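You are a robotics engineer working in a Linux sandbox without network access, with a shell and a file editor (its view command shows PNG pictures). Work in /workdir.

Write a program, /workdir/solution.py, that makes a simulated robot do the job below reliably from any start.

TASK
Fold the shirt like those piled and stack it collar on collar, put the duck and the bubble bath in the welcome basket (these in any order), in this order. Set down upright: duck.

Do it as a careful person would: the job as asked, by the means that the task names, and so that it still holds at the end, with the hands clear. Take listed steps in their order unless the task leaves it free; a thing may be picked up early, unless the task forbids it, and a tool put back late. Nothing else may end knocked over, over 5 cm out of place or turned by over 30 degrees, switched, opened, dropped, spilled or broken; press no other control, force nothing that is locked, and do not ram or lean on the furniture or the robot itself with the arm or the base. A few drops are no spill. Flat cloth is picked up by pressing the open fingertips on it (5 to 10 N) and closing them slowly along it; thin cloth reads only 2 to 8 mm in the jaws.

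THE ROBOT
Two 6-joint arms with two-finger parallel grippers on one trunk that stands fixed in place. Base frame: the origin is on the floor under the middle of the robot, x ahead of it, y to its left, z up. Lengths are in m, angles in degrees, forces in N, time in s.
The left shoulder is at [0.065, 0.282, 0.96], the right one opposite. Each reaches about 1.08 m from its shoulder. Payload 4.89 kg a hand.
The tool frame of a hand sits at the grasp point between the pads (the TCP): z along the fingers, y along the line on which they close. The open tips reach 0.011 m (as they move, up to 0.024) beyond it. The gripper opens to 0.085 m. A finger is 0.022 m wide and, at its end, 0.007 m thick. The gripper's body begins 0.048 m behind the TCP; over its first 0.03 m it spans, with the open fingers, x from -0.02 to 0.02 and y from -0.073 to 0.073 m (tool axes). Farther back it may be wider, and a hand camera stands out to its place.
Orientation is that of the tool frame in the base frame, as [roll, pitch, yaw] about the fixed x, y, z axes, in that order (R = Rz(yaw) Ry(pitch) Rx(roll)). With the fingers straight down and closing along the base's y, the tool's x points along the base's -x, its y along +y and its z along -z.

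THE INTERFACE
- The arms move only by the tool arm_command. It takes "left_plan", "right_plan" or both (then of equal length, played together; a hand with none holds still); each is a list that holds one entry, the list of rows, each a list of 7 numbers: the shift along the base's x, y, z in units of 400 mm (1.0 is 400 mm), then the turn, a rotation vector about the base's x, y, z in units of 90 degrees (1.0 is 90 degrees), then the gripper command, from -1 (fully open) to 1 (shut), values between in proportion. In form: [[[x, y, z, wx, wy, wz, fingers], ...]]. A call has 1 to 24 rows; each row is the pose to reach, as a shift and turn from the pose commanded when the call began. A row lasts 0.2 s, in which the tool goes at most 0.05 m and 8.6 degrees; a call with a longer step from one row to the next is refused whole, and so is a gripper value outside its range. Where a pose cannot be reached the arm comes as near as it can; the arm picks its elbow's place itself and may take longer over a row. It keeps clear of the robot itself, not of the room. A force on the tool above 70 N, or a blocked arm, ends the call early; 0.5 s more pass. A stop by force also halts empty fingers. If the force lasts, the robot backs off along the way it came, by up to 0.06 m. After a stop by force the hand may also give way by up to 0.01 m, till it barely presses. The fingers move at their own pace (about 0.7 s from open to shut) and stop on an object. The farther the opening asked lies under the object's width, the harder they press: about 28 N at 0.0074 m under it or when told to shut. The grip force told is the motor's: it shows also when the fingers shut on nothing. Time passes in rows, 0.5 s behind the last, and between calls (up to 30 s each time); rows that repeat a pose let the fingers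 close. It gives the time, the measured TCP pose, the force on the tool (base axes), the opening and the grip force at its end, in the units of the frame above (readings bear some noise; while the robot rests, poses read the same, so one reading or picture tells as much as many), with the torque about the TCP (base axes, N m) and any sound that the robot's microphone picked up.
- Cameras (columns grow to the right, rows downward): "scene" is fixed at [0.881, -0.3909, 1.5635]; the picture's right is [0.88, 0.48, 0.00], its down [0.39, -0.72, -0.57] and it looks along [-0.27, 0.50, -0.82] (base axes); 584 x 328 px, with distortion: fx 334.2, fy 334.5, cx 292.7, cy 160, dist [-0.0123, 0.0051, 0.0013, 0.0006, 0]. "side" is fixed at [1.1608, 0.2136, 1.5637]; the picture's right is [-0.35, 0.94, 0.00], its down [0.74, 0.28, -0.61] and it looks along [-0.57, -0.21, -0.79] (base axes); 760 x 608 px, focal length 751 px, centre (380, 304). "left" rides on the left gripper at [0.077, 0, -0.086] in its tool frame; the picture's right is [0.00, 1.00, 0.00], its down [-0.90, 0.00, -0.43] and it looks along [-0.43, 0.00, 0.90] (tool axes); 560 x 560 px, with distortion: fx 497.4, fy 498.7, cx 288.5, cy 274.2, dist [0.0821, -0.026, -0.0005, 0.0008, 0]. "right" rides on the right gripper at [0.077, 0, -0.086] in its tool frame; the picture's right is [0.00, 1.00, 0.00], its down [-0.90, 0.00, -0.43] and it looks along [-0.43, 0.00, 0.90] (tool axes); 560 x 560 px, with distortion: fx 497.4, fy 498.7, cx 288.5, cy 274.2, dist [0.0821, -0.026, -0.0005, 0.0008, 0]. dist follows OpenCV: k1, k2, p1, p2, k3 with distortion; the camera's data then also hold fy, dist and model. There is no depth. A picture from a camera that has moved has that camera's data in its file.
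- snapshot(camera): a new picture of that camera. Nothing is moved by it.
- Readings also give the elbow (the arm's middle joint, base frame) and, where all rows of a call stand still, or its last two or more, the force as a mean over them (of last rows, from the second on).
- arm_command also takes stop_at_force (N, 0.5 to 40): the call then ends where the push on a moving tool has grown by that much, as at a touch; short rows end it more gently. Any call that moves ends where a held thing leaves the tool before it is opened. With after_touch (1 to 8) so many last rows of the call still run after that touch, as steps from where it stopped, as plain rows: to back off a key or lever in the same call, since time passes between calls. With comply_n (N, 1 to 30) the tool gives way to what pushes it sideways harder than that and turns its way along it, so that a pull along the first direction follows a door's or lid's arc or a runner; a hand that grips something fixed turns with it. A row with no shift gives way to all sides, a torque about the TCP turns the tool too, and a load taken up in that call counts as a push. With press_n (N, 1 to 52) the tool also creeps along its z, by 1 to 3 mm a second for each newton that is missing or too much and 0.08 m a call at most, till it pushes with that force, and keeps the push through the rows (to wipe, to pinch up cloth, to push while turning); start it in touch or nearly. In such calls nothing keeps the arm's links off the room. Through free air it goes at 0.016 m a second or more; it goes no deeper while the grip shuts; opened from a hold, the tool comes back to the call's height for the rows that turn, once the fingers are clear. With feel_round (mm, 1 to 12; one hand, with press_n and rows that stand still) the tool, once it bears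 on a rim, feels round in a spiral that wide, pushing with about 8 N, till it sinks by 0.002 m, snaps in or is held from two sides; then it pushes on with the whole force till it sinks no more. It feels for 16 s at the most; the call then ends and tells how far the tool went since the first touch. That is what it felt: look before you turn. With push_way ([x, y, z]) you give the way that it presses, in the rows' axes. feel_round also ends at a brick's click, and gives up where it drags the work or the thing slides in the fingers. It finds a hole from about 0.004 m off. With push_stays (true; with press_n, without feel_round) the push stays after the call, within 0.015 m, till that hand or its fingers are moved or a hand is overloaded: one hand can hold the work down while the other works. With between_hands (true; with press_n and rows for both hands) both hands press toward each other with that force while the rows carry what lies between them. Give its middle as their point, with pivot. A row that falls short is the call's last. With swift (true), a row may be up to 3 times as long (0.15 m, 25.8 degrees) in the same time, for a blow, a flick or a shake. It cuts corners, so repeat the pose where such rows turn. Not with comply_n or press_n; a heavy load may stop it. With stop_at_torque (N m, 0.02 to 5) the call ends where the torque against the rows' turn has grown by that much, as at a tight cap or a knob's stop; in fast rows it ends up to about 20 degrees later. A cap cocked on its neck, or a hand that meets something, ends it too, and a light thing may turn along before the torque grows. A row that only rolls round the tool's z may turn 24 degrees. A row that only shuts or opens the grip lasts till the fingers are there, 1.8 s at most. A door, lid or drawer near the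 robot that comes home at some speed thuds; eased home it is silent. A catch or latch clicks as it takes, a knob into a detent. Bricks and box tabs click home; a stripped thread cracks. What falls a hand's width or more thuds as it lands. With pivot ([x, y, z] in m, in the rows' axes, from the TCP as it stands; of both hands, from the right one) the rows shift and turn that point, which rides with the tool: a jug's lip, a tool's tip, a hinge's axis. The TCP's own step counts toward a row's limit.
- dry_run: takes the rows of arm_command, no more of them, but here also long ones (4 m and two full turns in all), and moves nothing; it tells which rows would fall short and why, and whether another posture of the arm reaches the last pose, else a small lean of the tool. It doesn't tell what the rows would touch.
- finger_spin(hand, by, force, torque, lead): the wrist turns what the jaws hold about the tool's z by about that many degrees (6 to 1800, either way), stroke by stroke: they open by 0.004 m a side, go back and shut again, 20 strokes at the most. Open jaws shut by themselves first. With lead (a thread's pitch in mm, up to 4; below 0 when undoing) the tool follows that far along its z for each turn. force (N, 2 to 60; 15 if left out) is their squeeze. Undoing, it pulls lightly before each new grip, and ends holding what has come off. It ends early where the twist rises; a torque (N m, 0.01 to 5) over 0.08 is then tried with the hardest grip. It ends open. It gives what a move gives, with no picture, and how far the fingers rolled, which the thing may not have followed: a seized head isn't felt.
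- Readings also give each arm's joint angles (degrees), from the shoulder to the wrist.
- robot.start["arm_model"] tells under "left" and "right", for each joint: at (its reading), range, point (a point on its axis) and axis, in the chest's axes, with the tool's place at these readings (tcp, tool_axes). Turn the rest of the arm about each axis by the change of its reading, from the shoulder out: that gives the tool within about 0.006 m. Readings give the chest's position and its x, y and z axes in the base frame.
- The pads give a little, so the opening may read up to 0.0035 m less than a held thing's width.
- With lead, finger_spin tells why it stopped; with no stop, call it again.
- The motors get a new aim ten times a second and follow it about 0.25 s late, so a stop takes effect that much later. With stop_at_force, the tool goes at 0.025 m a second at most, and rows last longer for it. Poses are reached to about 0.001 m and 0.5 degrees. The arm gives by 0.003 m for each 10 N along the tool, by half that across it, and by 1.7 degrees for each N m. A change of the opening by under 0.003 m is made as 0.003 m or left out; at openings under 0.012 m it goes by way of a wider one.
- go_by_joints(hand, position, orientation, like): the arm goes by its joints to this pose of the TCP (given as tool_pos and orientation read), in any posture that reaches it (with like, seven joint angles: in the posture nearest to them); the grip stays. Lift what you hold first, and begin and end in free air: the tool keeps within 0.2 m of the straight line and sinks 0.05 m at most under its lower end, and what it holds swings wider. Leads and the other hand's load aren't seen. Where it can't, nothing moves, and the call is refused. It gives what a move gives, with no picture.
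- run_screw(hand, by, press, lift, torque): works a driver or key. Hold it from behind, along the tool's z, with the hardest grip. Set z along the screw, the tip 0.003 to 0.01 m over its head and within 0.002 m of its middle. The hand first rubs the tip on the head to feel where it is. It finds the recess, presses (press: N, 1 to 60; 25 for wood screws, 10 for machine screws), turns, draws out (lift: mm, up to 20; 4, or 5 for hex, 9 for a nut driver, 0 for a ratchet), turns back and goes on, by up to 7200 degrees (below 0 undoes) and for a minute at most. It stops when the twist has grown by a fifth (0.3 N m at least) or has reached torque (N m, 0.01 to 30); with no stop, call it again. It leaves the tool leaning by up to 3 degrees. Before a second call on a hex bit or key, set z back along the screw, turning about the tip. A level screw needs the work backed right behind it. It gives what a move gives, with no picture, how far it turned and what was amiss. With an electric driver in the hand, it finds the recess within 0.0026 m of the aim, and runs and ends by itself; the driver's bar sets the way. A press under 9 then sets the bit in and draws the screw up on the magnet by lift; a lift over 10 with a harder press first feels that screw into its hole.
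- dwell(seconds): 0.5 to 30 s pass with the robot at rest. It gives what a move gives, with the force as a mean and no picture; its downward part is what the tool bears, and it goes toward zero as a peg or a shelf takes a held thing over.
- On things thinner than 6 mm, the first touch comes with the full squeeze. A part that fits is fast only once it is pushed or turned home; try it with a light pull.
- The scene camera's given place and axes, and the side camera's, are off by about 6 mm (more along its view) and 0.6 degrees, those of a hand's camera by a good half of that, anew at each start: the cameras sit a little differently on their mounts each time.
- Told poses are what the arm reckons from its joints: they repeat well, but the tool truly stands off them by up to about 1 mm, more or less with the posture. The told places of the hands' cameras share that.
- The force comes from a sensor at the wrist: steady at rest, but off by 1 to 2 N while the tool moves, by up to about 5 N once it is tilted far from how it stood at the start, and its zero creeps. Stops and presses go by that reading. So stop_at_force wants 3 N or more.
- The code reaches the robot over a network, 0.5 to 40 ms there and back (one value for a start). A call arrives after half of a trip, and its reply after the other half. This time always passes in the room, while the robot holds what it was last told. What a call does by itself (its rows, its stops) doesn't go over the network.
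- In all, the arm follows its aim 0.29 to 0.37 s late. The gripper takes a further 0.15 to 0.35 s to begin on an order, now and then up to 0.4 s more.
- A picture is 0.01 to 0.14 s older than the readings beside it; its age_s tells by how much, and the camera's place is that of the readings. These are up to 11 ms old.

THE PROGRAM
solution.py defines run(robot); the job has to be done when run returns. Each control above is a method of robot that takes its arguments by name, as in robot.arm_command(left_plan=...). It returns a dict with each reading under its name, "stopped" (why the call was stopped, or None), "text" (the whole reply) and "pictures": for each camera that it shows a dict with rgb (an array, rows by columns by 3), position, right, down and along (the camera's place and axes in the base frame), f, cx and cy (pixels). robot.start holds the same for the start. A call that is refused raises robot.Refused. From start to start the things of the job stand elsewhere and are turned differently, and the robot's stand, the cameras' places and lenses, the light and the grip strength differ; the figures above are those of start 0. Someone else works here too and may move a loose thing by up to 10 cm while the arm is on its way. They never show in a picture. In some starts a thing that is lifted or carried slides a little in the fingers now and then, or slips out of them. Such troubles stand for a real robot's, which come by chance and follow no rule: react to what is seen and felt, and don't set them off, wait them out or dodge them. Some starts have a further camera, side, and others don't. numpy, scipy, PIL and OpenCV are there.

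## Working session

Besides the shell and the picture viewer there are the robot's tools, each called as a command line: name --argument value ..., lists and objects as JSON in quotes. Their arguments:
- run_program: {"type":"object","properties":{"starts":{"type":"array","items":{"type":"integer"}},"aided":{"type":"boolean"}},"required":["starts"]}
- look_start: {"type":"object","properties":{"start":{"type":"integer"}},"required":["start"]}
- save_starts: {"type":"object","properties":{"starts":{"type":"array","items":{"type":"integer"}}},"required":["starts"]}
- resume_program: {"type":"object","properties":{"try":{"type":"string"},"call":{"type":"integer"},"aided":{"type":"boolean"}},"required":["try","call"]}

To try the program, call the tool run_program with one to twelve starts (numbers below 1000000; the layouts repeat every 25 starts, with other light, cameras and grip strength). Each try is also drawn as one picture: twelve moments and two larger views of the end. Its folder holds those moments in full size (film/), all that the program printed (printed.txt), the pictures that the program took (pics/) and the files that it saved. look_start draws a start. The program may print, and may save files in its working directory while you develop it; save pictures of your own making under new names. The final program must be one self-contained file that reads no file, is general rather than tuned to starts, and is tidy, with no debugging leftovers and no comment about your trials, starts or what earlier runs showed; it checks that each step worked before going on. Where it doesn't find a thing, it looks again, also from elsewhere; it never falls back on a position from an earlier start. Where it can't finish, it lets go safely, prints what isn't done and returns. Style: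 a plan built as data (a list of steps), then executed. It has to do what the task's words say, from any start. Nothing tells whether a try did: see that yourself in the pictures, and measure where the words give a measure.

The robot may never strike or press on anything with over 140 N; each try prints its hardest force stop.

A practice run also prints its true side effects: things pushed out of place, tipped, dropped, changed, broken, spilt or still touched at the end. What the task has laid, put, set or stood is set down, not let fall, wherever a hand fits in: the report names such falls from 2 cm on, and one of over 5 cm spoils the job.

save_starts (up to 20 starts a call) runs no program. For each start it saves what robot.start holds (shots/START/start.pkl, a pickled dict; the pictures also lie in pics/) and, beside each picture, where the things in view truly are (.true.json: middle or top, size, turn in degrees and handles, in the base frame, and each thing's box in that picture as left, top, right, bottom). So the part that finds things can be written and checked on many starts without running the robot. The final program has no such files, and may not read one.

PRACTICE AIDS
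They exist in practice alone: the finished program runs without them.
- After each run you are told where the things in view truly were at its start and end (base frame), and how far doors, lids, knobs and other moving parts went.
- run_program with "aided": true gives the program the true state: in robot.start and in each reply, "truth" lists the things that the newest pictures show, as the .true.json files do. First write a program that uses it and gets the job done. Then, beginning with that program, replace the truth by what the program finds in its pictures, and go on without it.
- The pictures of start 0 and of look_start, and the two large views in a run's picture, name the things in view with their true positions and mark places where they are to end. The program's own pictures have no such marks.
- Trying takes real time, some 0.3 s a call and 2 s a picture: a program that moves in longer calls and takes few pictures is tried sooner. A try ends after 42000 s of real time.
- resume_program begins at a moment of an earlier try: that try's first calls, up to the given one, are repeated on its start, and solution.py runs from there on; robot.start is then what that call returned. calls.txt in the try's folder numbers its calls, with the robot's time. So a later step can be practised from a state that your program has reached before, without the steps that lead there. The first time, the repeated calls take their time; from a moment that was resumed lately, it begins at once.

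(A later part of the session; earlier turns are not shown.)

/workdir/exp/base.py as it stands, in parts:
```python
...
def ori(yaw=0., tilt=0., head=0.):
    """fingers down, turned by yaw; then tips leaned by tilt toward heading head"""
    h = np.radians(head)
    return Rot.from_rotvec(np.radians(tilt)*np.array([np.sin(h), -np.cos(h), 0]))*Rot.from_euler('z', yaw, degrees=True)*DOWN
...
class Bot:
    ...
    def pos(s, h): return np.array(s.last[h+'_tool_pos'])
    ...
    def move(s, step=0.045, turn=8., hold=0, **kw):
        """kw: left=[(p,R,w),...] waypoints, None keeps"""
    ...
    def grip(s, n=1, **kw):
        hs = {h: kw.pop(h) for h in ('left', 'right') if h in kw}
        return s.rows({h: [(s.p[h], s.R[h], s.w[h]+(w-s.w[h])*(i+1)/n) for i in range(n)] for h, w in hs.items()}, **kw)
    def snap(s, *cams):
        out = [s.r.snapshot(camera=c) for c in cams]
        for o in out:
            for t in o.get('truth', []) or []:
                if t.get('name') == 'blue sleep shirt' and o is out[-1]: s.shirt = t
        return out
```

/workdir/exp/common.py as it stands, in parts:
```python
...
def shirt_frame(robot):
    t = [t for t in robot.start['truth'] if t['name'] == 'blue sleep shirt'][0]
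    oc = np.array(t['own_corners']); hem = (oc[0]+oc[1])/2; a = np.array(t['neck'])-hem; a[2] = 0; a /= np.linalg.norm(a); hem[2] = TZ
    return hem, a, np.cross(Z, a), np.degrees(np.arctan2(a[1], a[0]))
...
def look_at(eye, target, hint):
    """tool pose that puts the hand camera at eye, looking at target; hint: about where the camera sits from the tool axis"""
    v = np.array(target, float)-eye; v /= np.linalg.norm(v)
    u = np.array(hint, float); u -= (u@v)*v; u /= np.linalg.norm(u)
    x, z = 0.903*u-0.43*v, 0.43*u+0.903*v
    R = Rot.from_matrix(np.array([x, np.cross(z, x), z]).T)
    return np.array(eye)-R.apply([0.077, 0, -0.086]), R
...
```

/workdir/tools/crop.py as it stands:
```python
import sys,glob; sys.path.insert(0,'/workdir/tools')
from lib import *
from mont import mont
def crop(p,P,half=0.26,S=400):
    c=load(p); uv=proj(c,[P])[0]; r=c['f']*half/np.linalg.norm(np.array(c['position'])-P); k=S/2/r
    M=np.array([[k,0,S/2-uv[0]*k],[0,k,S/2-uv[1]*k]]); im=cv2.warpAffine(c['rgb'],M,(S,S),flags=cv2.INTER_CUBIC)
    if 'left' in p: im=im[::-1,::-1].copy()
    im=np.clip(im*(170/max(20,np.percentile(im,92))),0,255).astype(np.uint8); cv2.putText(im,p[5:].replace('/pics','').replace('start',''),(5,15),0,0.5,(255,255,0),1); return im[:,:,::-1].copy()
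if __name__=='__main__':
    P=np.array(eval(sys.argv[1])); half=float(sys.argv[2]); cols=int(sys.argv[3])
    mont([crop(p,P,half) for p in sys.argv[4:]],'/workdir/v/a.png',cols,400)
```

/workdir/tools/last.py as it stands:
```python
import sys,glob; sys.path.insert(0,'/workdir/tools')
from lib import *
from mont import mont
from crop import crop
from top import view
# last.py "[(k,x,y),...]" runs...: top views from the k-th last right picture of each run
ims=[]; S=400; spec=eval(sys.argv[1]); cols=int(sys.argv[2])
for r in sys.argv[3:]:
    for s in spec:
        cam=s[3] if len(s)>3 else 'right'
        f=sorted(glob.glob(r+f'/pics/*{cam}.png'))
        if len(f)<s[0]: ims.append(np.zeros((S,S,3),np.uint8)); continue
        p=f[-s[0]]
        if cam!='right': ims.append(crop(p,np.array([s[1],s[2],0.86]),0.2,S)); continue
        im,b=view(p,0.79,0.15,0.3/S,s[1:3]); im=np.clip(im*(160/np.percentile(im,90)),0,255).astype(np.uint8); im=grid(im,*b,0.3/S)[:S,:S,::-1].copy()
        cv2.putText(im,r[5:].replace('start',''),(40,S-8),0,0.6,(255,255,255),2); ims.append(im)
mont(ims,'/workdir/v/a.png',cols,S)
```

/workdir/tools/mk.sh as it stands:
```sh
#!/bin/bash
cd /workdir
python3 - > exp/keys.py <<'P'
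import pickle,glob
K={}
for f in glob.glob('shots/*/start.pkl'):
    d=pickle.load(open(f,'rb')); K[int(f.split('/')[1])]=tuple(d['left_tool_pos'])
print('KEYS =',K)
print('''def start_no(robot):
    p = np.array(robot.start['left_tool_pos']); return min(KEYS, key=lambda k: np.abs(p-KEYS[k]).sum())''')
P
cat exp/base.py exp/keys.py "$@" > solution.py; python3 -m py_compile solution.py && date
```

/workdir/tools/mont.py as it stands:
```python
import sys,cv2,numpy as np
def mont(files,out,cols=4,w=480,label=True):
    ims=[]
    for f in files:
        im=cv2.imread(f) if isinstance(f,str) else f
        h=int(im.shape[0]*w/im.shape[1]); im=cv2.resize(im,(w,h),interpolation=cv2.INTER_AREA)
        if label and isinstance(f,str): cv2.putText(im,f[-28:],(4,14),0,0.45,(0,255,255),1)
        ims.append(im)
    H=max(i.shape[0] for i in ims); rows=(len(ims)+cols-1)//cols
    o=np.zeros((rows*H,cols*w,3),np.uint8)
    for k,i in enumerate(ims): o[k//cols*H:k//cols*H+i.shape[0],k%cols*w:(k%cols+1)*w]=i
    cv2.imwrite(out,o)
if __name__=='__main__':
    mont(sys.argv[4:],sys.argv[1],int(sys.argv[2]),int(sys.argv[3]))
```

View /workdir/v/a.png

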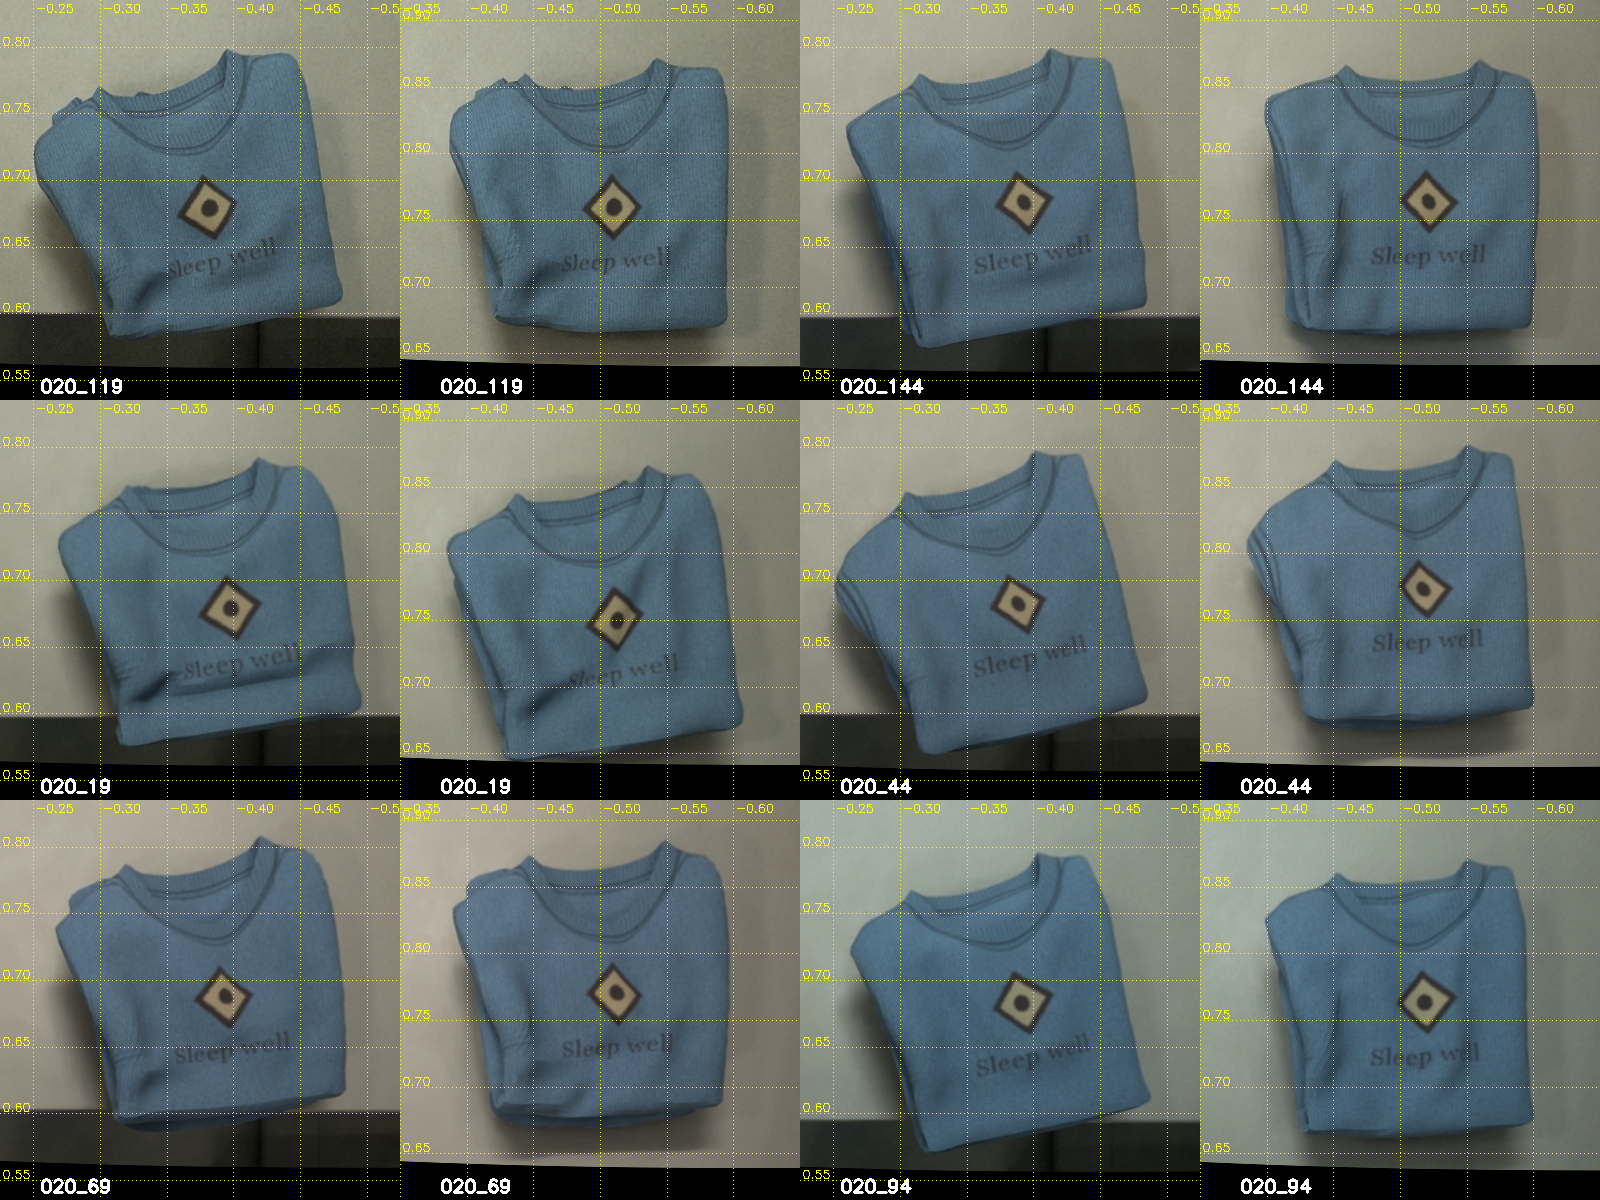

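```bash
cd /workdir && python3 tools/last.py "[(3,0.78,-0.33,'side'),(2,0.72,-0.35,'side'),(1,0.68,-0.37,'side')]" 3 runs/020_start144 runs/020_start44; cp v/a.png v/b.png; ls runs/020_start144/film; grep -n . runs/020_start144/calls.txt | sed -n 20,40p | cut -c1-200
```

```text
00_0s.png
01_6s.png
02_24s.png
03_29s.png
04_34s.png
05_48s.png
06_53s.png
07_68s.png
08_73s.png
09_79s.png
10_91s.png
11_95s.png
20:20 44.7 s snapshot
21:21 47.9 s arm_command
22:22 50.0 s arm_command
23:23 51.8 s arm_command
24:24 53.3 s arm_command
25:25 54.9 s arm_command
26:26 62.3 s arm_command
27:27 65.5 s arm_command
28:28 65.5 s snapshot
29:29 68.2 s arm_command
30:30 68.2 s snapshot
31:31 69.6 s arm_command
32:32 69.6 s snapshot
33:33 73.3 s arm_command
34:34 75.4 s arm_command
35:35 78.6 s arm_command
36:36 81.8 s arm_command
37:37 81.8 s snapshot
38:38 85.1 s arm_command
39:39 86.1 s arm_command
40:40 88.4 s arm_command
```

View /workdir/v/b.png

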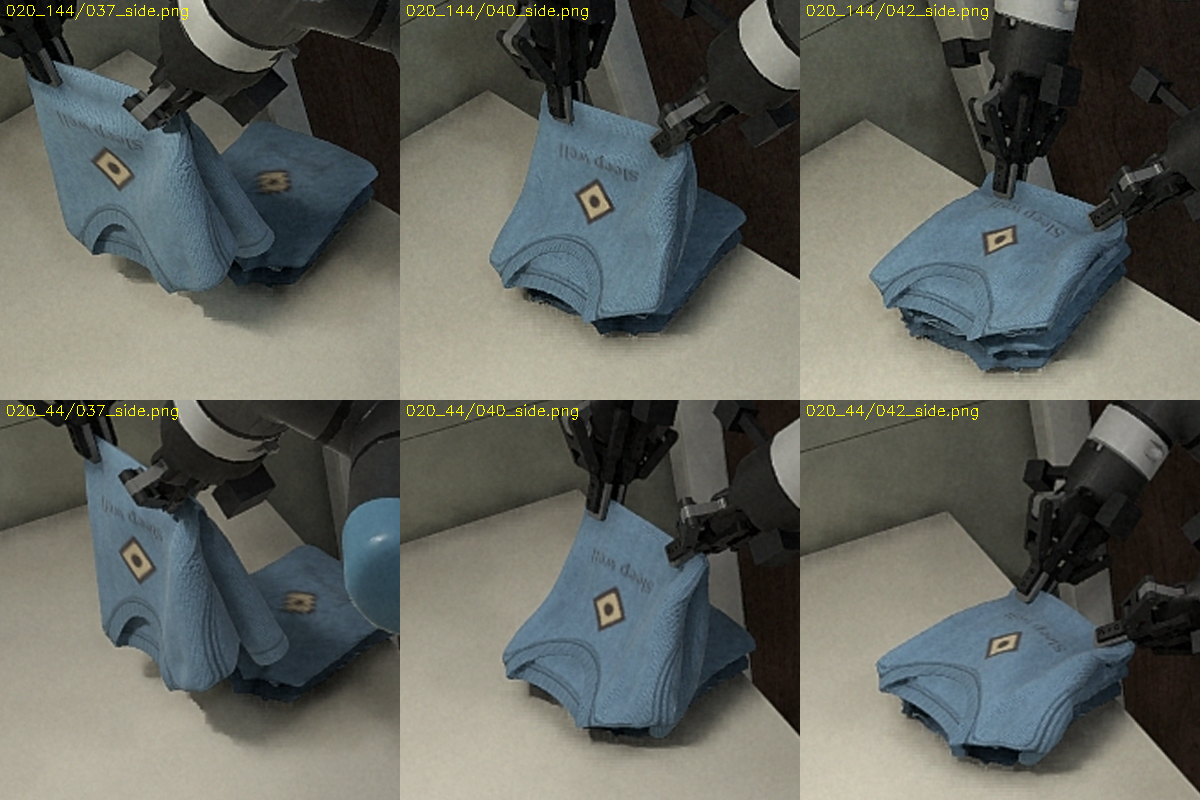

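View /workdir/runs/020_start144/film.png

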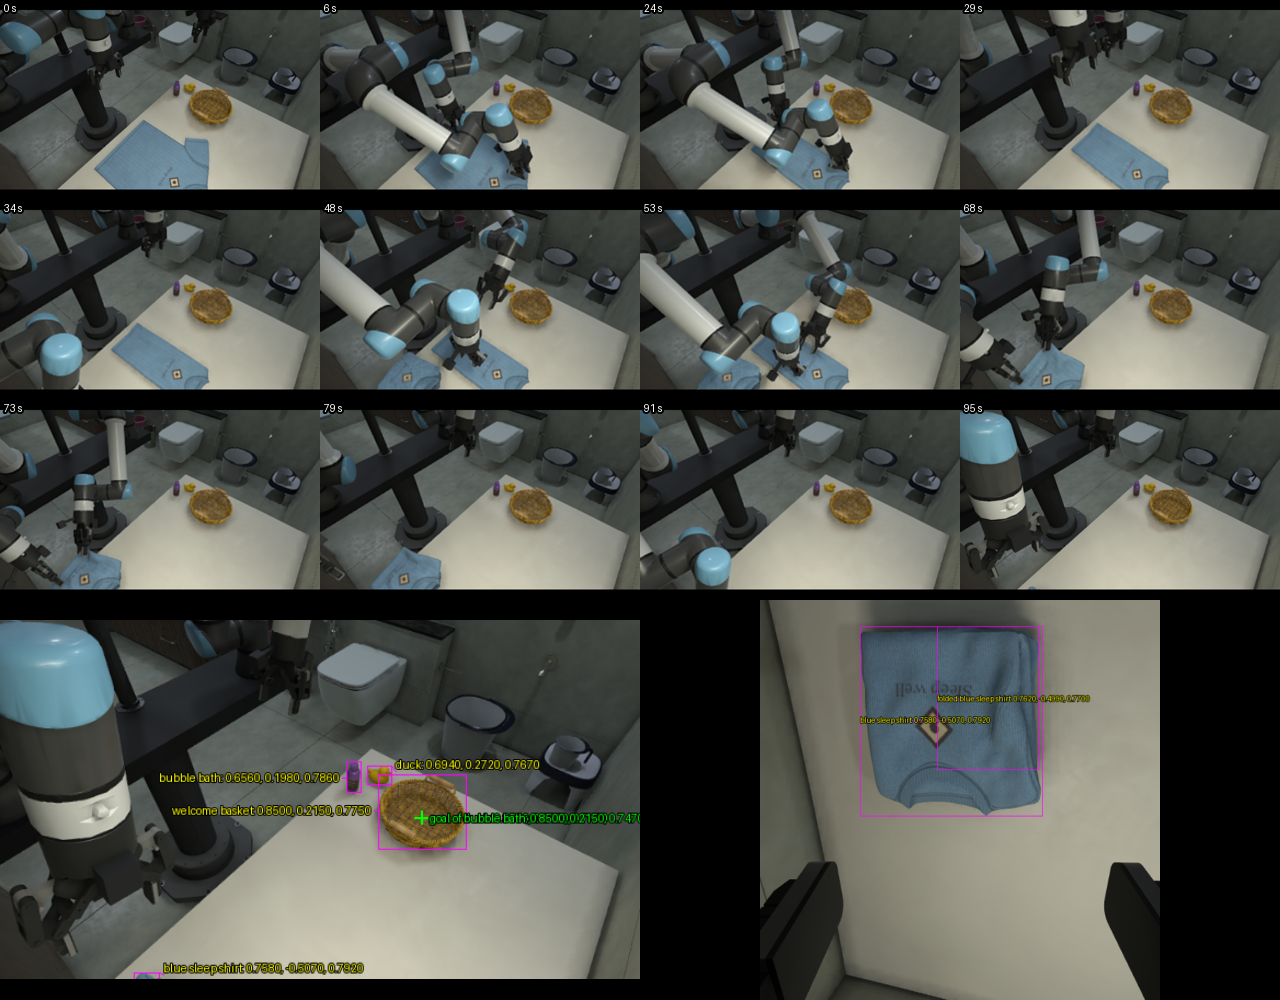

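```bash
cd /workdir && cat > exp/e14.py <<'E'

def run(robot):
    b = Bot(robot)
    b.move(right=([0.62, -0.235, 1.2], ori(0, 12), 0.085), left=([0.68, 0.17, 1.15], ori(0), 0.085)); b.snap('right', 'left')
    b.move(right=([0.74, -0.46, 1.08], ori(0, 15, -90)), left=([0.80, 0.115, 1.0], ori(0, -10))); b.snap('right', 'left')
    b.move(right=([0.6, -0.2, 1.05], ori(0)), left=([0.55, 0.2, 1.05], ori(0)))
    p, R = look_at(np.array([0.6, 0.17, 1.12]), [0.6, -0.2, 1.15], [0, 0, -1])
    b.move(left=(p, R)); b.snap('left')
    b.move(right=(None, ori(90), 0.05)); b.snap('left')
    b.move(left=([0.62, 0.12, 0.95], ori(0, 20), 0.085)); b.snap('left')
E
tools/mk.sh exp/common.py exp/see.py exp/e14.py
```

```text
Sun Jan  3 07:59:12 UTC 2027
```

run_program --starts '[10]' --aided true

```text
start 10: the program ran to its end; ended at 18 s after 13 calls; force stops 0; side effects: none; picture: runs/021_start10/film.png
truly, at the start (base frame, m): blue sleep shirt middle [0.845, -0.285, 0.742], its own corners (two of the hem, then the upper outer ends) [[0.635, -0.141, 0.742], [0.645, -0.442, 0.743], [0.954, -0.511, 0.743], [0.938, -0.051, 0.743]], the middle of its top edge [1.025, -0.279, 0.742], 100% lying open; duck middle [0.683, 0.184, 0.767], turned 112.0 degrees; welcome basket top [0.85, 0.115, 0.747], turned 0.0 degrees; bubble bath middle [0.68, 0.038, 0.786], turned 104.0 degrees; welcome basket middle [0.85, 0.115, 0.775], turned 0.0 degrees; folded blue sleep shirt middle [0.757, -0.626, 0.77], turned -72.0 degrees
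truly, at the end (base frame, m): blue sleep shirt middle [0.845, -0.285, 0.742], its own corners (two of the hem, then the upper outer ends) [[0.635, -0.141, 0.742], [0.645, -0.442, 0.743], [0.954, -0.511, 0.743], [0.938, -0.051, 0.743]], the middle of its top edge [1.025, -0.279, 0.742], 100% lying open; duck middle [0.683, 0.184, 0.767], turned 112.0 degrees; welcome basket top [0.85, 0.115, 0.747], turned 0.0 degrees; bubble bath middle [0.68, 0.038, 0.786], turned 104.0 degrees; welcome basket middle [0.85, 0.115, 0.775], turned 0.0 degrees
```

```bash
cd /workdir && f=$(ls runs/021_start10/pics/*.png | grep -v 000_); python3 tools/mont.py v/a.png 4 480 $f; echo $f; cat runs/021_start10/pics/000_left.json
```

```text
runs/021_start10/pics/002_right.png runs/021_start10/pics/003_left.png runs/021_start10/pics/005_right.png runs/021_start10/pics/006_left.png runs/021_start10/pics/010_left.png runs/021_start10/pics/013_left.png runs/021_start10/pics/015_left.png
{"position": [0.4625, 0.1542, 1.0736], "right": [0.0011, 1.0, -0.0005], "down": [0.9028, -0.0009, 0.43], "along": [0.43, -0.0009, -0.9028], "f": 497.4, "cx": 288.5, "cy": 274.2, "fy": 498.7, "dist": [0.0821, -0.026, -0.0005, 0.0008, 0], "model": "radial", "age_s": 0.042}
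```

View /workdir/v/a.png

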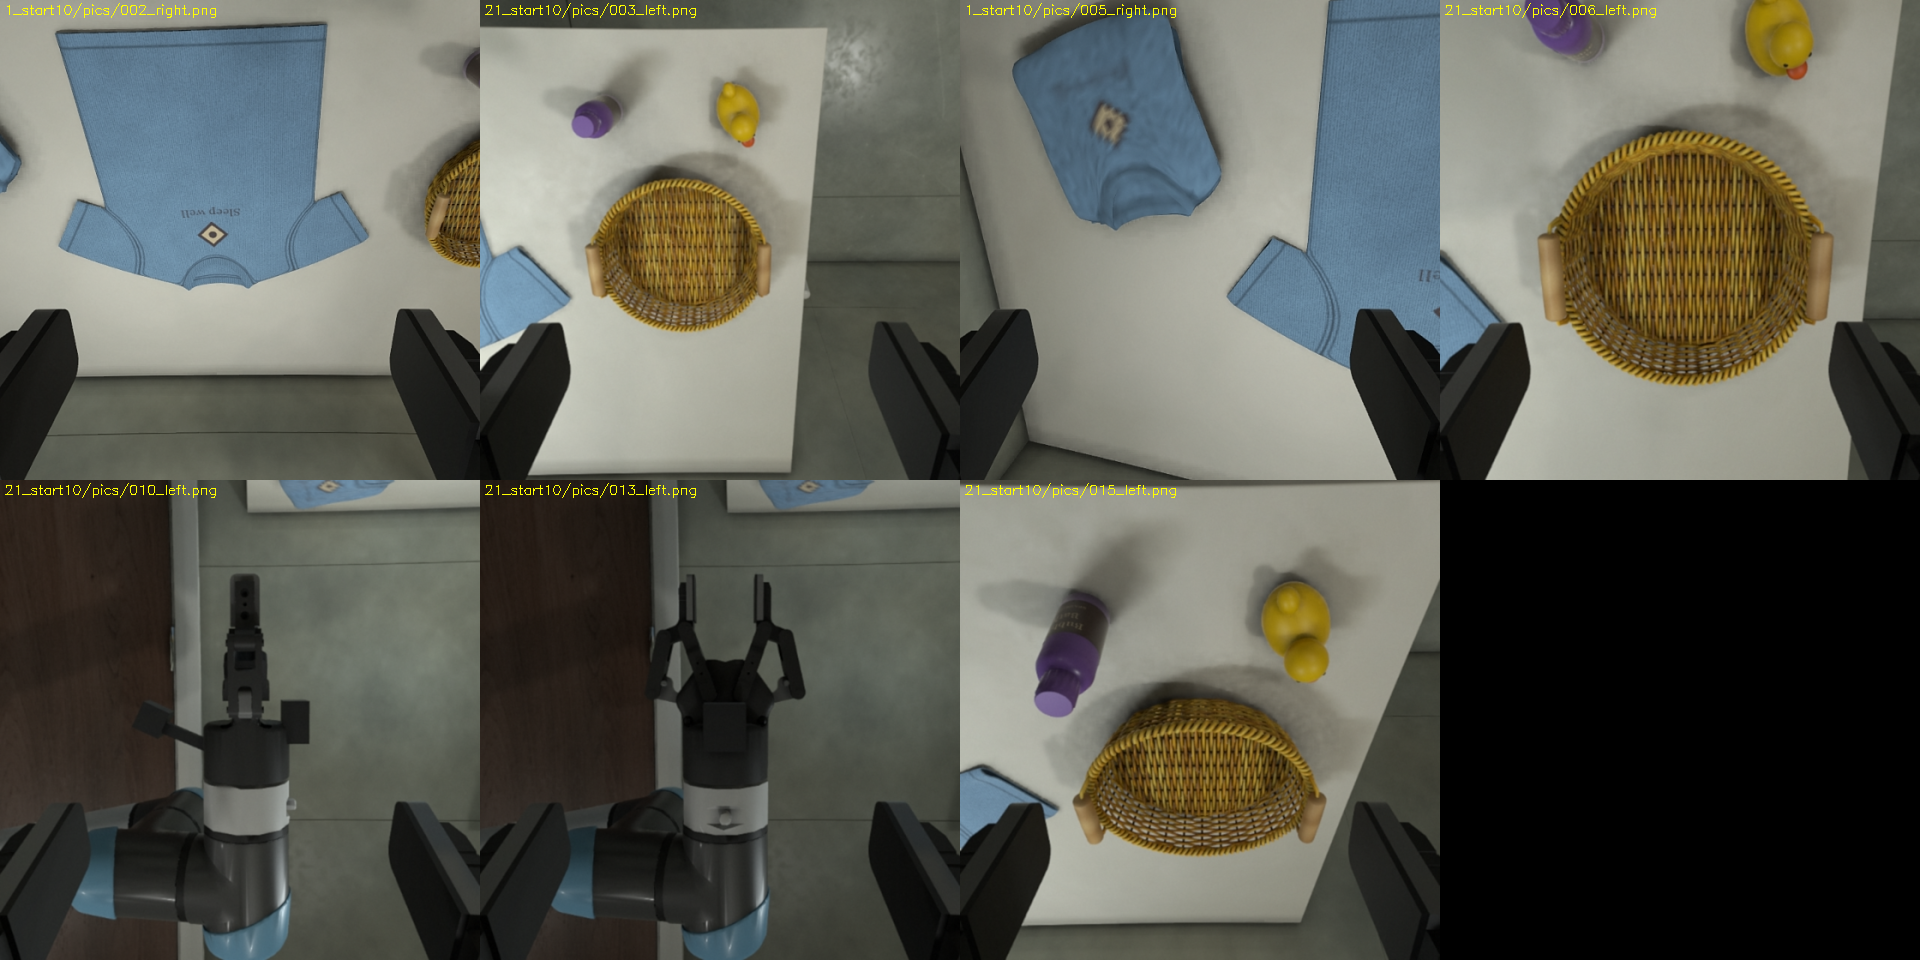

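```bash
cd /workdir && cat > exp/e15.py <<'E'

def true(b, name):
    T = [t for t in b.snap('left')[0]['truth'] if t['name'] == name and 'centre' in t]
    return T[0] if T else None
def over(P, h=0.26, yaw=90):
    R = ori(yaw, -12, yaw); return np.r_[P[:2], TZ+h]-R.apply([0.077, 0, -0.086]), R, 0.085
def run(robot):
    b = Bot(robot); hem, a, l, yaw = shirt_frame(robot); ys = hem[1]+0.0065; xs = hem[0]+0.205
    b.move(right=([0.60, -0.235, 1.2], ori(0, 5), 0.085), left=([xs-0.19, ys+0.36, 1.15], ori(0), 0.085)); b.snap('right')
    b.move(right=([0.5, -0.3, 1.1], ori(0)))
    B = np.array([xs+0.005, ys+0.40, 0.747])
    for name, zg, w, off in (('duck', 0.02, 0.045, [0, 0.035, 0]), ('bubble bath', 0.058, 0.034, [0, -0.04, 0])):
        b.move(left=([xs-0.19, ys+0.36, 1.15], ori(0), 0.085))
        t = true(b, name); c0 = np.array(t['centre'])
        b.move(left=over(c0)); t = true(b, name) or t; c1 = np.array(t['centre'])
        y = (t['yaw']-90+45) % 180-45 if name == 'duck' else 90
        b.move(left=(np.r_[c1[:2], TZ+0.14], ori(y))); t = true(b, name) or t; c = np.array(t['centre'])
        print(name, 'moved', np.round(c1-c0, 3)[:2], np.round(c-c1, 3)[:2], 'yaw', t['yaw'])
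        y = (t['yaw']-90+45) % 180-45 if name == 'duck' else 90
        b.move(left=[(np.r_[c[:2], TZ+0.14], ori(y)), (np.r_[c[:2], TZ+zg],)]); b.grip(left=w-0.005); W = [(b.last['left_width'], b.last['left_gripper_force'])]
        b.move(left=(np.r_[c[:2], TZ+zg+0.1],)); W += [(b.last['left_width'], b.last['left_gripper_force'], b.last['left_ft_force'][2])]
        G = B+off+[-0.01, 0, 0]
        b.move(left=(np.r_[G[:2], TZ+zg+0.1], ori(90))); W += [(b.last['left_width'], b.last['left_gripper_force'])]
        t = true(b, name); print(' held', t and (np.round(np.array(t['centre'])-b.pos('left'), 3).tolist(), t['tilt']), W)
        b.move(left=(G+(zg+0.02)*Z,)); b.move(step=0.005, stop_at_force=3, left=(G+(zg-0.008)*Z,)); z = b.pos('left')[2]-G[2]-zg
        b.grip(left=w+0.02); b.move(left=(G+0.16*Z,)); b.move(left=over(G, yaw=125)); t = true(b, name); print(' set %.4f' % z, t and (t['centre'], t['tilt']))
    b.move(left=([xs-0.19, ys+0.36, 1.15], ori(0), 0.085)); b.snap('left')
E
tools/mk.sh exp/common.py exp/see.py exp/e15.py
```

```text
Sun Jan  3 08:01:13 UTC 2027
```

run_program --starts '[0,1,2,3,4,5,6,7,8,9,13,16]' --aided true

```text
start 0: the program ran to its end; ended at 50 s after 39 calls; force stops 0; side effects: none; picture: runs/022_start0/film.png
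truly, at the start (base frame, m): blue sleep shirt middle [0.845, -0.185, 0.742], its own corners (two of the hem, then the upper outer ends) [[0.635, -0.041, 0.742], [0.645, -0.342, 0.743], [0.954, -0.411, 0.743], [0.938, 0.049, 0.743]], the middle of its top edge [1.025, -0.179, 0.742], 100% lying open; duck middle [0.782, 0.018, 0.767], turned -137.0 degrees; welcome basket top [0.85, 0.215, 0.747], turned 0.0 degrees; bubble bath middle [0.705, 0.211, 0.786], turned -12.0 degrees; welcome basket middle [0.85, 0.215, 0.775], turned 0.0 degrees
truly, at the end (base frame, m): blue sleep shirt middle [0.845, -0.185, 0.742], its own corners (two of the hem, then the upper outer ends) [[0.635, -0.041, 0.742], [0.645, -0.342, 0.743], [0.954, -0.411, 0.743], [0.938, 0.049, 0.743]], the middle of its top edge [1.025, -0.179, 0.742], 100% lying open; duck middle [0.795, 0.214, 0.774], turned 83.0 degrees; welcome basket top [0.845, 0.215, 0.747], turned 0.0 degrees; bubble bath middle [0.84, 0.175, 0.793], turned -12.0 degrees; welcome basket middle [0.845, 0.215, 0.775], turned 0.0 degrees
duck moved [0. 0.] [0. 0.] yaw -137.0
 held ([0.0, -0.0, 0.005], 0) [(0.0448, 17.1), (0.0448, 16.7, -0.5), (0.0448, 16.6)]
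 set 0.0022 ([0.84, 0.25, 0.774], 0)
bubble bath moved [0. 0.] [0. 0.] yaw -12.0
 held ([0.001, 0.0, -0.012], 0) [(0.0327, 10.1), (0.0327, 11.0, -0.5), (0.0327, 10.6)]
 set 0.0007 ([0.84, 0.175, 0.793], 0)

start 1: the program ran to its end; ended at 49 s after 39 calls; force stops 0; side effects: none; picture: runs/022_start1/film.png
truly, at the start (base frame, m): blue sleep shirt middle [0.895, -0.335, 0.742], its own corners (two of the hem, then the upper outer ends) [[0.685, -0.191, 0.742], [0.695, -0.492, 0.743], [1.004, -0.561, 0.743], [0.988, -0.101, 0.743]], the middle of its top edge [1.075, -0.329, 0.742], 100% lying open; duck middle [0.736, 0.114, 0.767], turned -62.0 degrees; welcome basket top [0.9, 0.065, 0.747], turned 0.0 degrees; bubble bath middle [0.719, 0.004, 0.786], turned 97.0 degrees; welcome basket middle [0.9, 0.065, 0.775], turned 0.0 degrees; folded blue sleep shirt middle [0.79, -0.655, 0.77], turned -82.0 degrees; folded blue sleep shirt middle [0.797, -0.657, 0.75], turned -84.0 degrees
truly, at the end (base frame, m): blue sleep shirt middle [0.895, -0.335, 0.742], its own corners (two of the hem, then the upper outer ends) [[0.685, -0.191, 0.742], [0.695, -0.492, 0.743], [1.004, -0.561, 0.743], [0.988, -0.101, 0.743]], the middle of its top edge [1.075, -0.329, 0.742], 100% lying open; duck middle [0.743, 0.046, 0.767], turned -57.0 degrees; welcome basket top [0.9, 0.065, 0.747], turned 0.0 degrees; bubble bath middle [0.89, 0.026, 0.793], turned 101.0 degrees; welcome basket middle [0.9, 0.065, 0.775], turned 0.0 degrees
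duck moved [0. 0.] [0. 0.] yaw -62.0
 held ([-0.151, -0.058, -0.092], 54) [(0.0408, 1.1), (0.04, 0.0, -0.9), (0.04, 0.0)]
 set 0.0025 ([0.739, 0.042, 0.768], 54)
bubble bath moved [0. 0.] [0. 0.] yaw 97.0
SHORT left [-0.012 -0.001 -0.   ]
 held ([0.0, 0.0, -0.012], 0) [(0.0328, 10.4), (0.0328, 9.9, -1.6), (0.0328, 9.9)]
SHORT left [-0.002  0.001 -0.045]
 set 0.0025 ([0.89, 0.026, 0.793], 0)

start 2: the program ran to its end; ended at 47 s after 39 calls; force stops 0; side effects: none; picture: runs/022_start2/film.png
truly, at the start (base frame, m): blue sleep shirt middle [0.895, -0.335, 0.742], its own corners (two of the hem, then the upper outer ends) [[0.685, -0.191, 0.742], [0.695, -0.492, 0.743], [1.004, -0.561, 0.743], [0.988, -0.101, 0.743]], the middle of its top edge [1.075, -0.329, 0.742], 100% lying open; duck middle [0.739, 0.105, 0.767], turned 159.0 degrees; welcome basket top [0.9, 0.065, 0.747], turned 0.0 degrees; bubble bath middle [0.756, -0.046, 0.786], turned 45.0 degrees
truly, at the end (base frame, m): blue sleep shirt middle [0.895, -0.335, 0.742], its own corners (two of the hem, then the upper outer ends) [[0.685, -0.191, 0.742], [0.695, -0.492, 0.743], [1.004, -0.561, 0.743], [0.988, -0.101, 0.743]], the middle of its top edge [1.075, -0.329, 0.742], 100% lying open; duck middle [0.89, 0.1, 0.774], turned -180.0 degrees; welcome basket top [0.9, 0.065, 0.747], turned 0.0 degrees; bubble bath middle [0.89, 0.024, 0.793], turned 45.0 degrees; welcome basket middle [0.9, 0.065, 0.775], turned 0.0 degrees
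duck moved [0. 0.] [0. 0.] yaw 159.0
 held ([0.0, -0.0, 0.005], 0) [(0.0448, 16.8), (0.0448, 16.2, -0.2), (0.0448, 16.8)]
 set 0.0014 ([0.89, 0.1, 0.774], 0)
bubble bath moved [0. 0.] [0. 0.] yaw 45.0
SHORT left [-0.017 -0.007  0.001]
 held ([0.001, -0.001, -0.013], 0) [(0.0332, 15.1), (0.0332, 15.8, -0.6), (0.0332, 15.6)]
SHORT left [-0.001  0.    -0.057]
 set 0.0005 ([0.89, 0.024, 0.793], 0)

start 3: the program ran to its end; ended at 49 s after 39 calls; force stops 0; side effects: none; picture: runs/022_start3/film.png
truly, at the start (base frame, m): blue sleep shirt middle [0.895, -0.235, 0.742], its own corners (two of the hem, then the upper outer ends) [[0.685, -0.091, 0.742], [0.695, -0.392, 0.743], [1.004, -0.461, 0.743], [0.988, -0.001, 0.743]], the middle of its top edge [1.075, -0.229, 0.742], 100% lying open; duck middle [0.742, 0.147, 0.767], turned -22.0 degrees; welcome basket top [0.9, 0.165, 0.747], turned 0.0 degrees; bubble bath middle [0.793, 0.016, 0.786], turned 163.0 degrees
truly, at the end (base frame, m): blue sleep shirt middle [0.895, -0.235, 0.742], its own corners (two of the hem, then the upper outer ends) [[0.685, -0.091, 0.742], [0.695, -0.392, 0.743], [1.004, -0.461, 0.743], [0.988, -0.001, 0.743]], the middle of its top edge [1.075, -0.229, 0.742], 100% lying open; duck middle [0.889, 0.199, 0.774], turned -4.0 degrees; welcome basket top [0.895, 0.161, 0.747], turned -5.0 degrees; bubble bath middle [0.89, 0.125, 0.793], turned 162.0 degrees; welcome basket middle [0.895, 0.161, 0.775], turned -5.0 degrees
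duck moved [0. 0.] [0. 0.] yaw -22.0
 held ([0.001, -0.001, 0.004], 4) [(0.0448, 17.7), (0.0444, 21.1, -0.4), (0.0444, 20.7)]
 set 0.0032 ([0.889, 0.199, 0.774], 0)
bubble bath moved [0. 0.] [0. 0.] yaw 163.0
 held ([-0.001, -0.001, -0.012], 0) [(0.0328, 11.6), (0.0328, 11.3, -0.6), (0.0328, 12.0)]
 set -0.0001 ([0.89, 0.125, 0.793], 0)

start 4: the program ran to its end; ended at 46 s after 39 calls; force stops 0; side effects: none; picture: runs/022_start4/film.png
truly, at the start (base frame, m): blue sleep shirt middle [0.845, -0.185, 0.742], its own corners (two of the hem, then the upper outer ends) [[0.635, -0.041, 0.742], [0.645, -0.342, 0.743], [0.954, -0.411, 0.743], [0.938, 0.049, 0.743]], the middle of its top edge [1.025, -0.179, 0.742], 100% lying open; duck middle [0.687, 0.175, 0.767], turned -14.0 degrees; welcome basket top [0.85, 0.215, 0.747], turned 0.0 degrees; bubble bath middle [0.836, 0.065, 0.786], turned 2.0 degrees; welcome basket middle [0.85, 0.215, 0.775], turned 0.0 degrees
truly, at the end (base frame, m): blue sleep shirt middle [0.845, -0.185, 0.742], its own corners (two of the hem, then the upper outer ends) [[0.635, -0.041, 0.742], [0.645, -0.342, 0.743], [0.954, -0.411, 0.743], [0.938, 0.049, 0.743]], the middle of its top edge [1.025, -0.179, 0.742], 100% lying open; duck middle [0.84, 0.249, 0.774], turned -1.0 degrees; welcome basket top [0.85, 0.215, 0.747], turned 0.0 degrees; bubble bath middle [0.84, 0.174, 0.793], turned 2.0 degrees; welcome basket middle [0.85, 0.215, 0.775], turned 0.0 degrees
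duck moved [0. 0.] [0. 0.] yaw -14.0
 held ([0.0, -0.001, 0.005], 0) [(0.0448, 17.6), (0.0448, 17.2, -0.9), (0.0448, 16.7)]
 set 0.0021 ([0.84, 0.249, 0.774], 0)
bubble bath moved [0. 0.] [0. 0.] yaw 2.0
 held ([0.0, -0.001, -0.012], 0) [(0.0333, 17.0), (0.0333, 17.5, -1.0), (0.0333, 16.8)]
 set -0.0003 ([0.84, 0.174, 0.793], 0)

start 5: the program ran to its end; ended at 49 s after 39 calls; force stops 0; side effects: none; picture: runs/022_start5/film.png
truly, at the start (base frame, m): blue sleep shirt middle [0.895, -0.235, 0.742], its own corners (two of the hem, then the upper outer ends) [[0.685, -0.091, 0.742], [0.695, -0.392, 0.743], [1.004, -0.461, 0.743], [0.988, -0.001, 0.743]], the middle of its top edge [1.075, -0.229, 0.742], 100% lying open; duck middle [0.734, 0.02, 0.767], turned 30.0 degrees; welcome basket top [0.9, 0.165, 0.747], turned 0.0 degrees; bubble bath middle [0.744, 0.195, 0.786], turned -26.0 degrees
truly, at the end (base frame, m): blue sleep shirt middle [0.895, -0.235, 0.742], its own corners (two of the hem, then the upper outer ends) [[0.685, -0.091, 0.742], [0.695, -0.392, 0.743], [1.004, -0.461, 0.743], [0.988, -0.001, 0.743]], the middle of its top edge [1.075, -0.229, 0.742], 100% lying open; duck middle [0.89, 0.199, 0.774], turned 1.0 degrees; welcome basket top [0.9, 0.165, 0.747], turned 0.0 degrees; bubble bath middle [0.889, 0.125, 0.793], turned -26.0 degrees; welcome basket middle [0.9, 0.165, 0.775], turned 0.0 degrees
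duck moved [0. 0.] [0. 0.] yaw 30.0
 held ([0.0, -0.001, 0.004], 0) [(0.0447, 18.8), (0.0447, 19.7, 0.4), (0.0447, 19.1)]
 set 0.0025 ([0.89, 0.199, 0.774], 0)
bubble bath moved [0. 0.] [0. 0.] yaw -26.0
 held ([-0.001, -0.0, -0.012], 0) [(0.0328, 15.5), (0.0328, 15.0, -0.5), (0.0328, 14.6)]
 set 0.0000 ([0.889, 0.125, 0.793], 0)

start 6: the program ran to its end; ended at 48 s after 39 calls; force stops 0; side effects: none; picture: runs/022_start6/film.png
truly, at the start (base frame, m): blue sleep shirt middle [0.895, -0.285, 0.742], its own corners (two of the hem, then the upper outer ends) [[0.685, -0.141, 0.742], [0.695, -0.442, 0.743], [1.004, -0.511, 0.743], [0.988, -0.051, 0.743]], the middle of its top edge [1.075, -0.279, 0.742], 100% lying open; duck middle [0.743, 0.021, 0.767], turned -68.0 degrees; welcome basket top [0.9, 0.115, 0.747], turned 0.0 degrees; bubble bath middle [0.715, 0.182, 0.786], turned -29.0 degrees; welcome basket middle [0.9, 0.115, 0.775], turned 0.0 degrees; folded blue sleep shirt middle [0.822, -0.623, 0.77], turned -91.0 degrees; folded blue sleep shirt middle [0.828, -0.629, 0.75], turned -94.0 degrees
truly, at the end (base frame, m): blue sleep shirt middle [0.895, -0.285, 0.742], its own corners (two of the hem, then the upper outer ends) [[0.685, -0.141, 0.742], [0.695, -0.442, 0.743], [1.004, -0.511, 0.743], [0.988, -0.051, 0.743]], the middle of its top edge [1.075, -0.279, 0.742], 100% lying open; duck middle [0.89, 0.149, 0.774], turned 0.0 degrees; welcome basket top [0.9, 0.115, 0.747], turned 0.0 degrees; bubble bath middle [0.89, 0.075, 0.793], turned -29.0 degrees; welcome basket middle [0.9, 0.115, 0.775], turned 0.0 degrees
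duck moved [0. 0.] [0. 0.] yaw -68.0
 held ([-0.001, -0.001, 0.005], 0) [(0.0449, 18.5), (0.0449, 18.9, 0.1), (0.0449, 18.8)]
 set 0.0020 ([0.89, 0.149, 0.774], 0)
bubble bath moved [0. 0.] [0. 0.] yaw -29.0
 held ([-0.0, -0.0, -0.012], 0) [(0.0328, 12.1), (0.0328, 11.6, -0.4), (0.0328, 12.1)]
 set -0.0002 ([0.89, 0.075, 0.793], 0)

start 7: the program ran to its end; ended at 48 s after 39 calls; force stops 0; side effects: none; picture: runs/022_start7/film.png
truly, at the start (base frame, m): blue sleep shirt middle [0.845, -0.135, 0.742], its own corners (two of the hem, then the upper outer ends) [[0.635, 0.009, 0.742], [0.645, -0.292, 0.743], [0.954, -0.361, 0.743], [0.938, 0.099, 0.743]], the middle of its top edge [1.025, -0.129, 0.742], 100% lying open; duck middle [0.663, 0.054, 0.767], turned 88.0 degrees; welcome basket top [0.85, 0.265, 0.747], turned 0.0 degrees; bubble bath middle [0.698, 0.345, 0.786], turned 85.0 degrees; welcome basket middle [0.85, 0.265, 0.775], turned 0.0 degrees
truly, at the end (base frame, m): blue sleep shirt middle [0.845, -0.135, 0.742], its own corners (two of the hem, then the upper outer ends) [[0.635, 0.009, 0.742], [0.645, -0.292, 0.743], [0.954, -0.361, 0.743], [0.938, 0.099, 0.743]], the middle of its top edge [1.025, -0.129, 0.742], 100% lying open; duck middle [0.84, 0.299, 0.774], turned -180.0 degrees; welcome basket top [0.85, 0.265, 0.747], turned 0.0 degrees; bubble bath middle [0.84, 0.225, 0.793], turned 85.0 degrees; welcome basket middle [0.85, 0.265, 0.775], turned 0.0 degrees
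duck moved [0. 0.] [0. 0.] yaw 88.0
 held ([0.0, -0.001, 0.003], 0) [(0.0448, 19.6), (0.0448, 19.4, -0.4), (0.0448, 19.3)]
 set 0.0027 ([0.84, 0.299, 0.774], 0)
bubble bath moved [0. 0.] [0. 0.] yaw 85.0
 held ([0.0, -0.001, -0.012], 0) [(0.0331, 18.8), (0.0331, 18.7, -1.0), (0.0331, 19.2)]
 set 0.0000 ([0.84, 0.225, 0.793], 0)

start 8: the program ran to its end; ended at 46 s after 39 calls; force stops 0; side effects: none; picture: runs/022_start8/film.png
truly, at the start (base frame, m): blue sleep shirt middle [0.845, -0.235, 0.742], its own corners (two of the hem, then the upper outer ends) [[0.635, -0.091, 0.742], [0.645, -0.392, 0.743], [0.954, -0.461, 0.743], [0.938, -0.001, 0.743]], the middle of its top edge [1.025, -0.229, 0.742], 100% lying open; duck middle [0.674, 0.176, 0.767], turned 6.0 degrees; welcome basket top [0.85, 0.165, 0.747], turned 0.0 degrees; bubble bath middle [0.704, 0.006, 0.786], turned 127.0 degrees; welcome basket middle [0.85, 0.165, 0.775], turned 0.0 degrees
truly, at the end (base frame, m): blue sleep shirt middle [0.845, -0.235, 0.742], its own corners (two of the hem, then the upper outer ends) [[0.635, -0.091, 0.742], [0.645, -0.392, 0.743], [0.954, -0.461, 0.743], [0.938, -0.001, 0.743]], the middle of its top edge [1.025, -0.229, 0.742], 100% lying open; duck middle [0.84, 0.201, 0.774], turned 0.0 degrees; welcome basket top [0.85, 0.165, 0.747], turned 0.0 degrees; bubble bath middle [0.84, 0.125, 0.793], turned 127.0 degrees; welcome basket middle [0.85, 0.165, 0.775], turned 0.0 degrees
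duck moved [0. 0.] [0. 0.] yaw 6.0
 held ([0.0, 0.0, 0.004], 0) [(0.0448, 20.8), (0.0448, 20.3, 0.0), (0.0448, 20.1)]
 set 0.0020 ([0.84, 0.201, 0.774], 0)
bubble bath moved [0. 0.] [0. 0.] yaw 127.0
 held ([0.0, -0.0, -0.012], 0) [(0.0328, 15.5), (0.0328, 14.6, -0.9), (0.0328, 15.0)]
 set -0.0004 ([0.84, 0.125, 0.793], 0)

start 9: the program ran to its end; ended at 48 s after 39 calls; force stops 0; side effects: none; picture: runs/022_start9/film.png
truly, at the start (base frame, m): blue sleep shirt middle [0.895, -0.235, 0.742], its own corners (two of the hem, then the upper outer ends) [[0.685, -0.091, 0.742], [0.695, -0.392, 0.743], [1.004, -0.461, 0.743], [0.988, -0.001, 0.743]], the middle of its top edge [1.075, -0.229, 0.742], 100% lying open; duck middle [0.75, 0.258, 0.767], turned 177.0 degrees; welcome basket top [0.9, 0.165, 0.747], turned 0.0 degrees; bubble bath middle [0.793, -0.055, 0.786], turned -92.0 degrees
truly, at the end (base frame, m): blue sleep shirt middle [0.895, -0.235, 0.742], its own corners (two of the hem, then the upper outer ends) [[0.685, -0.091, 0.742], [0.695, -0.392, 0.743], [1.004, -0.461, 0.743], [0.988, -0.001, 0.743]], the middle of its top edge [1.075, -0.229, 0.742], 100% lying open; duck middle [0.729, 0.177, 0.767], turned -179.0 degrees; welcome basket top [0.9, 0.165, 0.747], turned 0.0 degrees; bubble bath middle [0.89, 0.125, 0.793], turned -99.0 degrees; welcome basket middle [0.9, 0.165, 0.775], turned 0.0 degrees
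duck moved [0. 0.] [0. 0.] yaw 177.0
 held ([-0.16, -0.023, -0.092], 0) [(0.0413, 1.9), (0.0403, 0.1, 0.1), (0.0403, 0.1)]
 set 0.0024 ([0.729, 0.177, 0.767], 0)
bubble bath moved [0. 0.] [0. 0.] yaw -92.0
 held ([0.0, 0.0, -0.012], 0) [(0.0336, 11.0), (0.0336, 10.7, -0.7), (0.0333, 10.7)]
 set 0.0004 ([0.89, 0.125, 0.793], 0)

start 13: the program ran to its end; ended at 51 s after 39 calls; force stops 0; side effects: none; picture: runs/022_start13/film.png
truly, at the start (base frame, m): blue sleep shirt middle [0.895, -0.335, 0.742], its own corners (two of the hem, then the upper outer ends) [[0.685, -0.191, 0.742], [0.695, -0.492, 0.743], [1.004, -0.561, 0.743], [0.988, -0.101, 0.743]], the middle of its top edge [1.075, -0.329, 0.742], 100% lying open; duck middle [0.658, 0.085, 0.767], turned -153.0 degrees; welcome basket top [0.9, 0.065, 0.747], turned 0.0 degrees; bubble bath middle [0.725, -0.05, 0.786], turned -5.0 degrees; welcome basket middle [0.9, 0.065, 0.775], turned 0.0 degrees
truly, at the end (base frame, m): blue sleep shirt middle [0.895, -0.335, 0.742], its own corners (two of the hem, then the upper outer ends) [[0.685, -0.191, 0.742], [0.695, -0.492, 0.743], [1.004, -0.561, 0.743], [0.988, -0.101, 0.743]], the middle of its top edge [1.075, -0.329, 0.742], 100% lying open; duck middle [0.89, 0.1, 0.774], turned -180.0 degrees; welcome basket top [0.9, 0.065, 0.747], turned 0.0 degrees; bubble bath middle [0.89, 0.024, 0.793], turned -5.0 degrees; welcome basket middle [0.9, 0.065, 0.775], turned 0.0 degrees
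duck moved [0. 0.] [0. 0.] yaw -153.0
 held ([-0.0, 0.0, 0.005], 1) [(0.0447, 17.3), (0.0447, 17.6, -0.7), (0.0447, 17.1)]
 set 0.0020 ([0.89, 0.1, 0.774], 0)
bubble bath moved [0. 0.] [0. 0.] yaw -5.0
SHORT left [-0.014 -0.004 -0.   ]
 held ([-0.0, -0.0, -0.013], 0) [(0.0332, 12.3), (0.0332, 12.5, -1.2), (0.0332, 12.2)]
SHORT left [-0.002  0.001 -0.045]
 set 0.0006 ([0.89, 0.024, 0.793], 0)

start 16: the program ran to its end; ended at 52 s after 39 calls; force stops 0; side effects: none; picture: runs/022_start16/film.png
truly, at the start (base frame, m): blue sleep shirt middle [0.895, -0.135, 0.742], its own corners (two of the hem, then the upper outer ends) [[0.685, 0.009, 0.742], [0.695, -0.292, 0.743], [1.004, -0.361, 0.743], [0.988, 0.099, 0.743]], the middle of its top edge [1.075, -0.129, 0.742], 100% lying open; duck middle [0.749, 0.211, 0.767], turned -83.0 degrees; welcome basket top [0.9, 0.265, 0.747], turned 0.0 degrees; bubble bath middle [0.745, 0.371, 0.786], turned -9.0 degrees
truly, at the end (base frame, m): blue sleep shirt middle [0.895, -0.135, 0.742], its own corners (two of the hem, then the upper outer ends) [[0.685, 0.009, 0.742], [0.695, -0.292, 0.743], [1.004, -0.361, 0.743], [0.988, 0.099, 0.743]], the middle of its top edge [1.075, -0.129, 0.742], 100% lying open; duck middle [0.89, 0.299, 0.774], turned 0.0 degrees; welcome basket top [0.9, 0.265, 0.747], turned 0.0 degrees; bubble bath middle [0.89, 0.225, 0.793], turned -9.0 degrees; welcome basket middle [0.9, 0.265, 0.775], turned 0.0 degrees
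duck moved [0. 0.] [0. 0.] yaw -83.0
 held ([0.0, -0.001, 0.005], 0) [(0.0448, 18.8), (0.0448, 18.3, 0.0), (0.0448, 18.6)]
 set 0.0021 ([0.89, 0.299, 0.774], 0)
bubble bath moved [0. 0.] [0. 0.] yaw -9.0
 held ([-0.0, -0.0, -0.012], 0) [(0.0329, 14.4), (0.0329, 14.7, -0.6), (0.0329, 14.1)]
 set -0.0001 ([0.89, 0.225, 0.793], 0)
```

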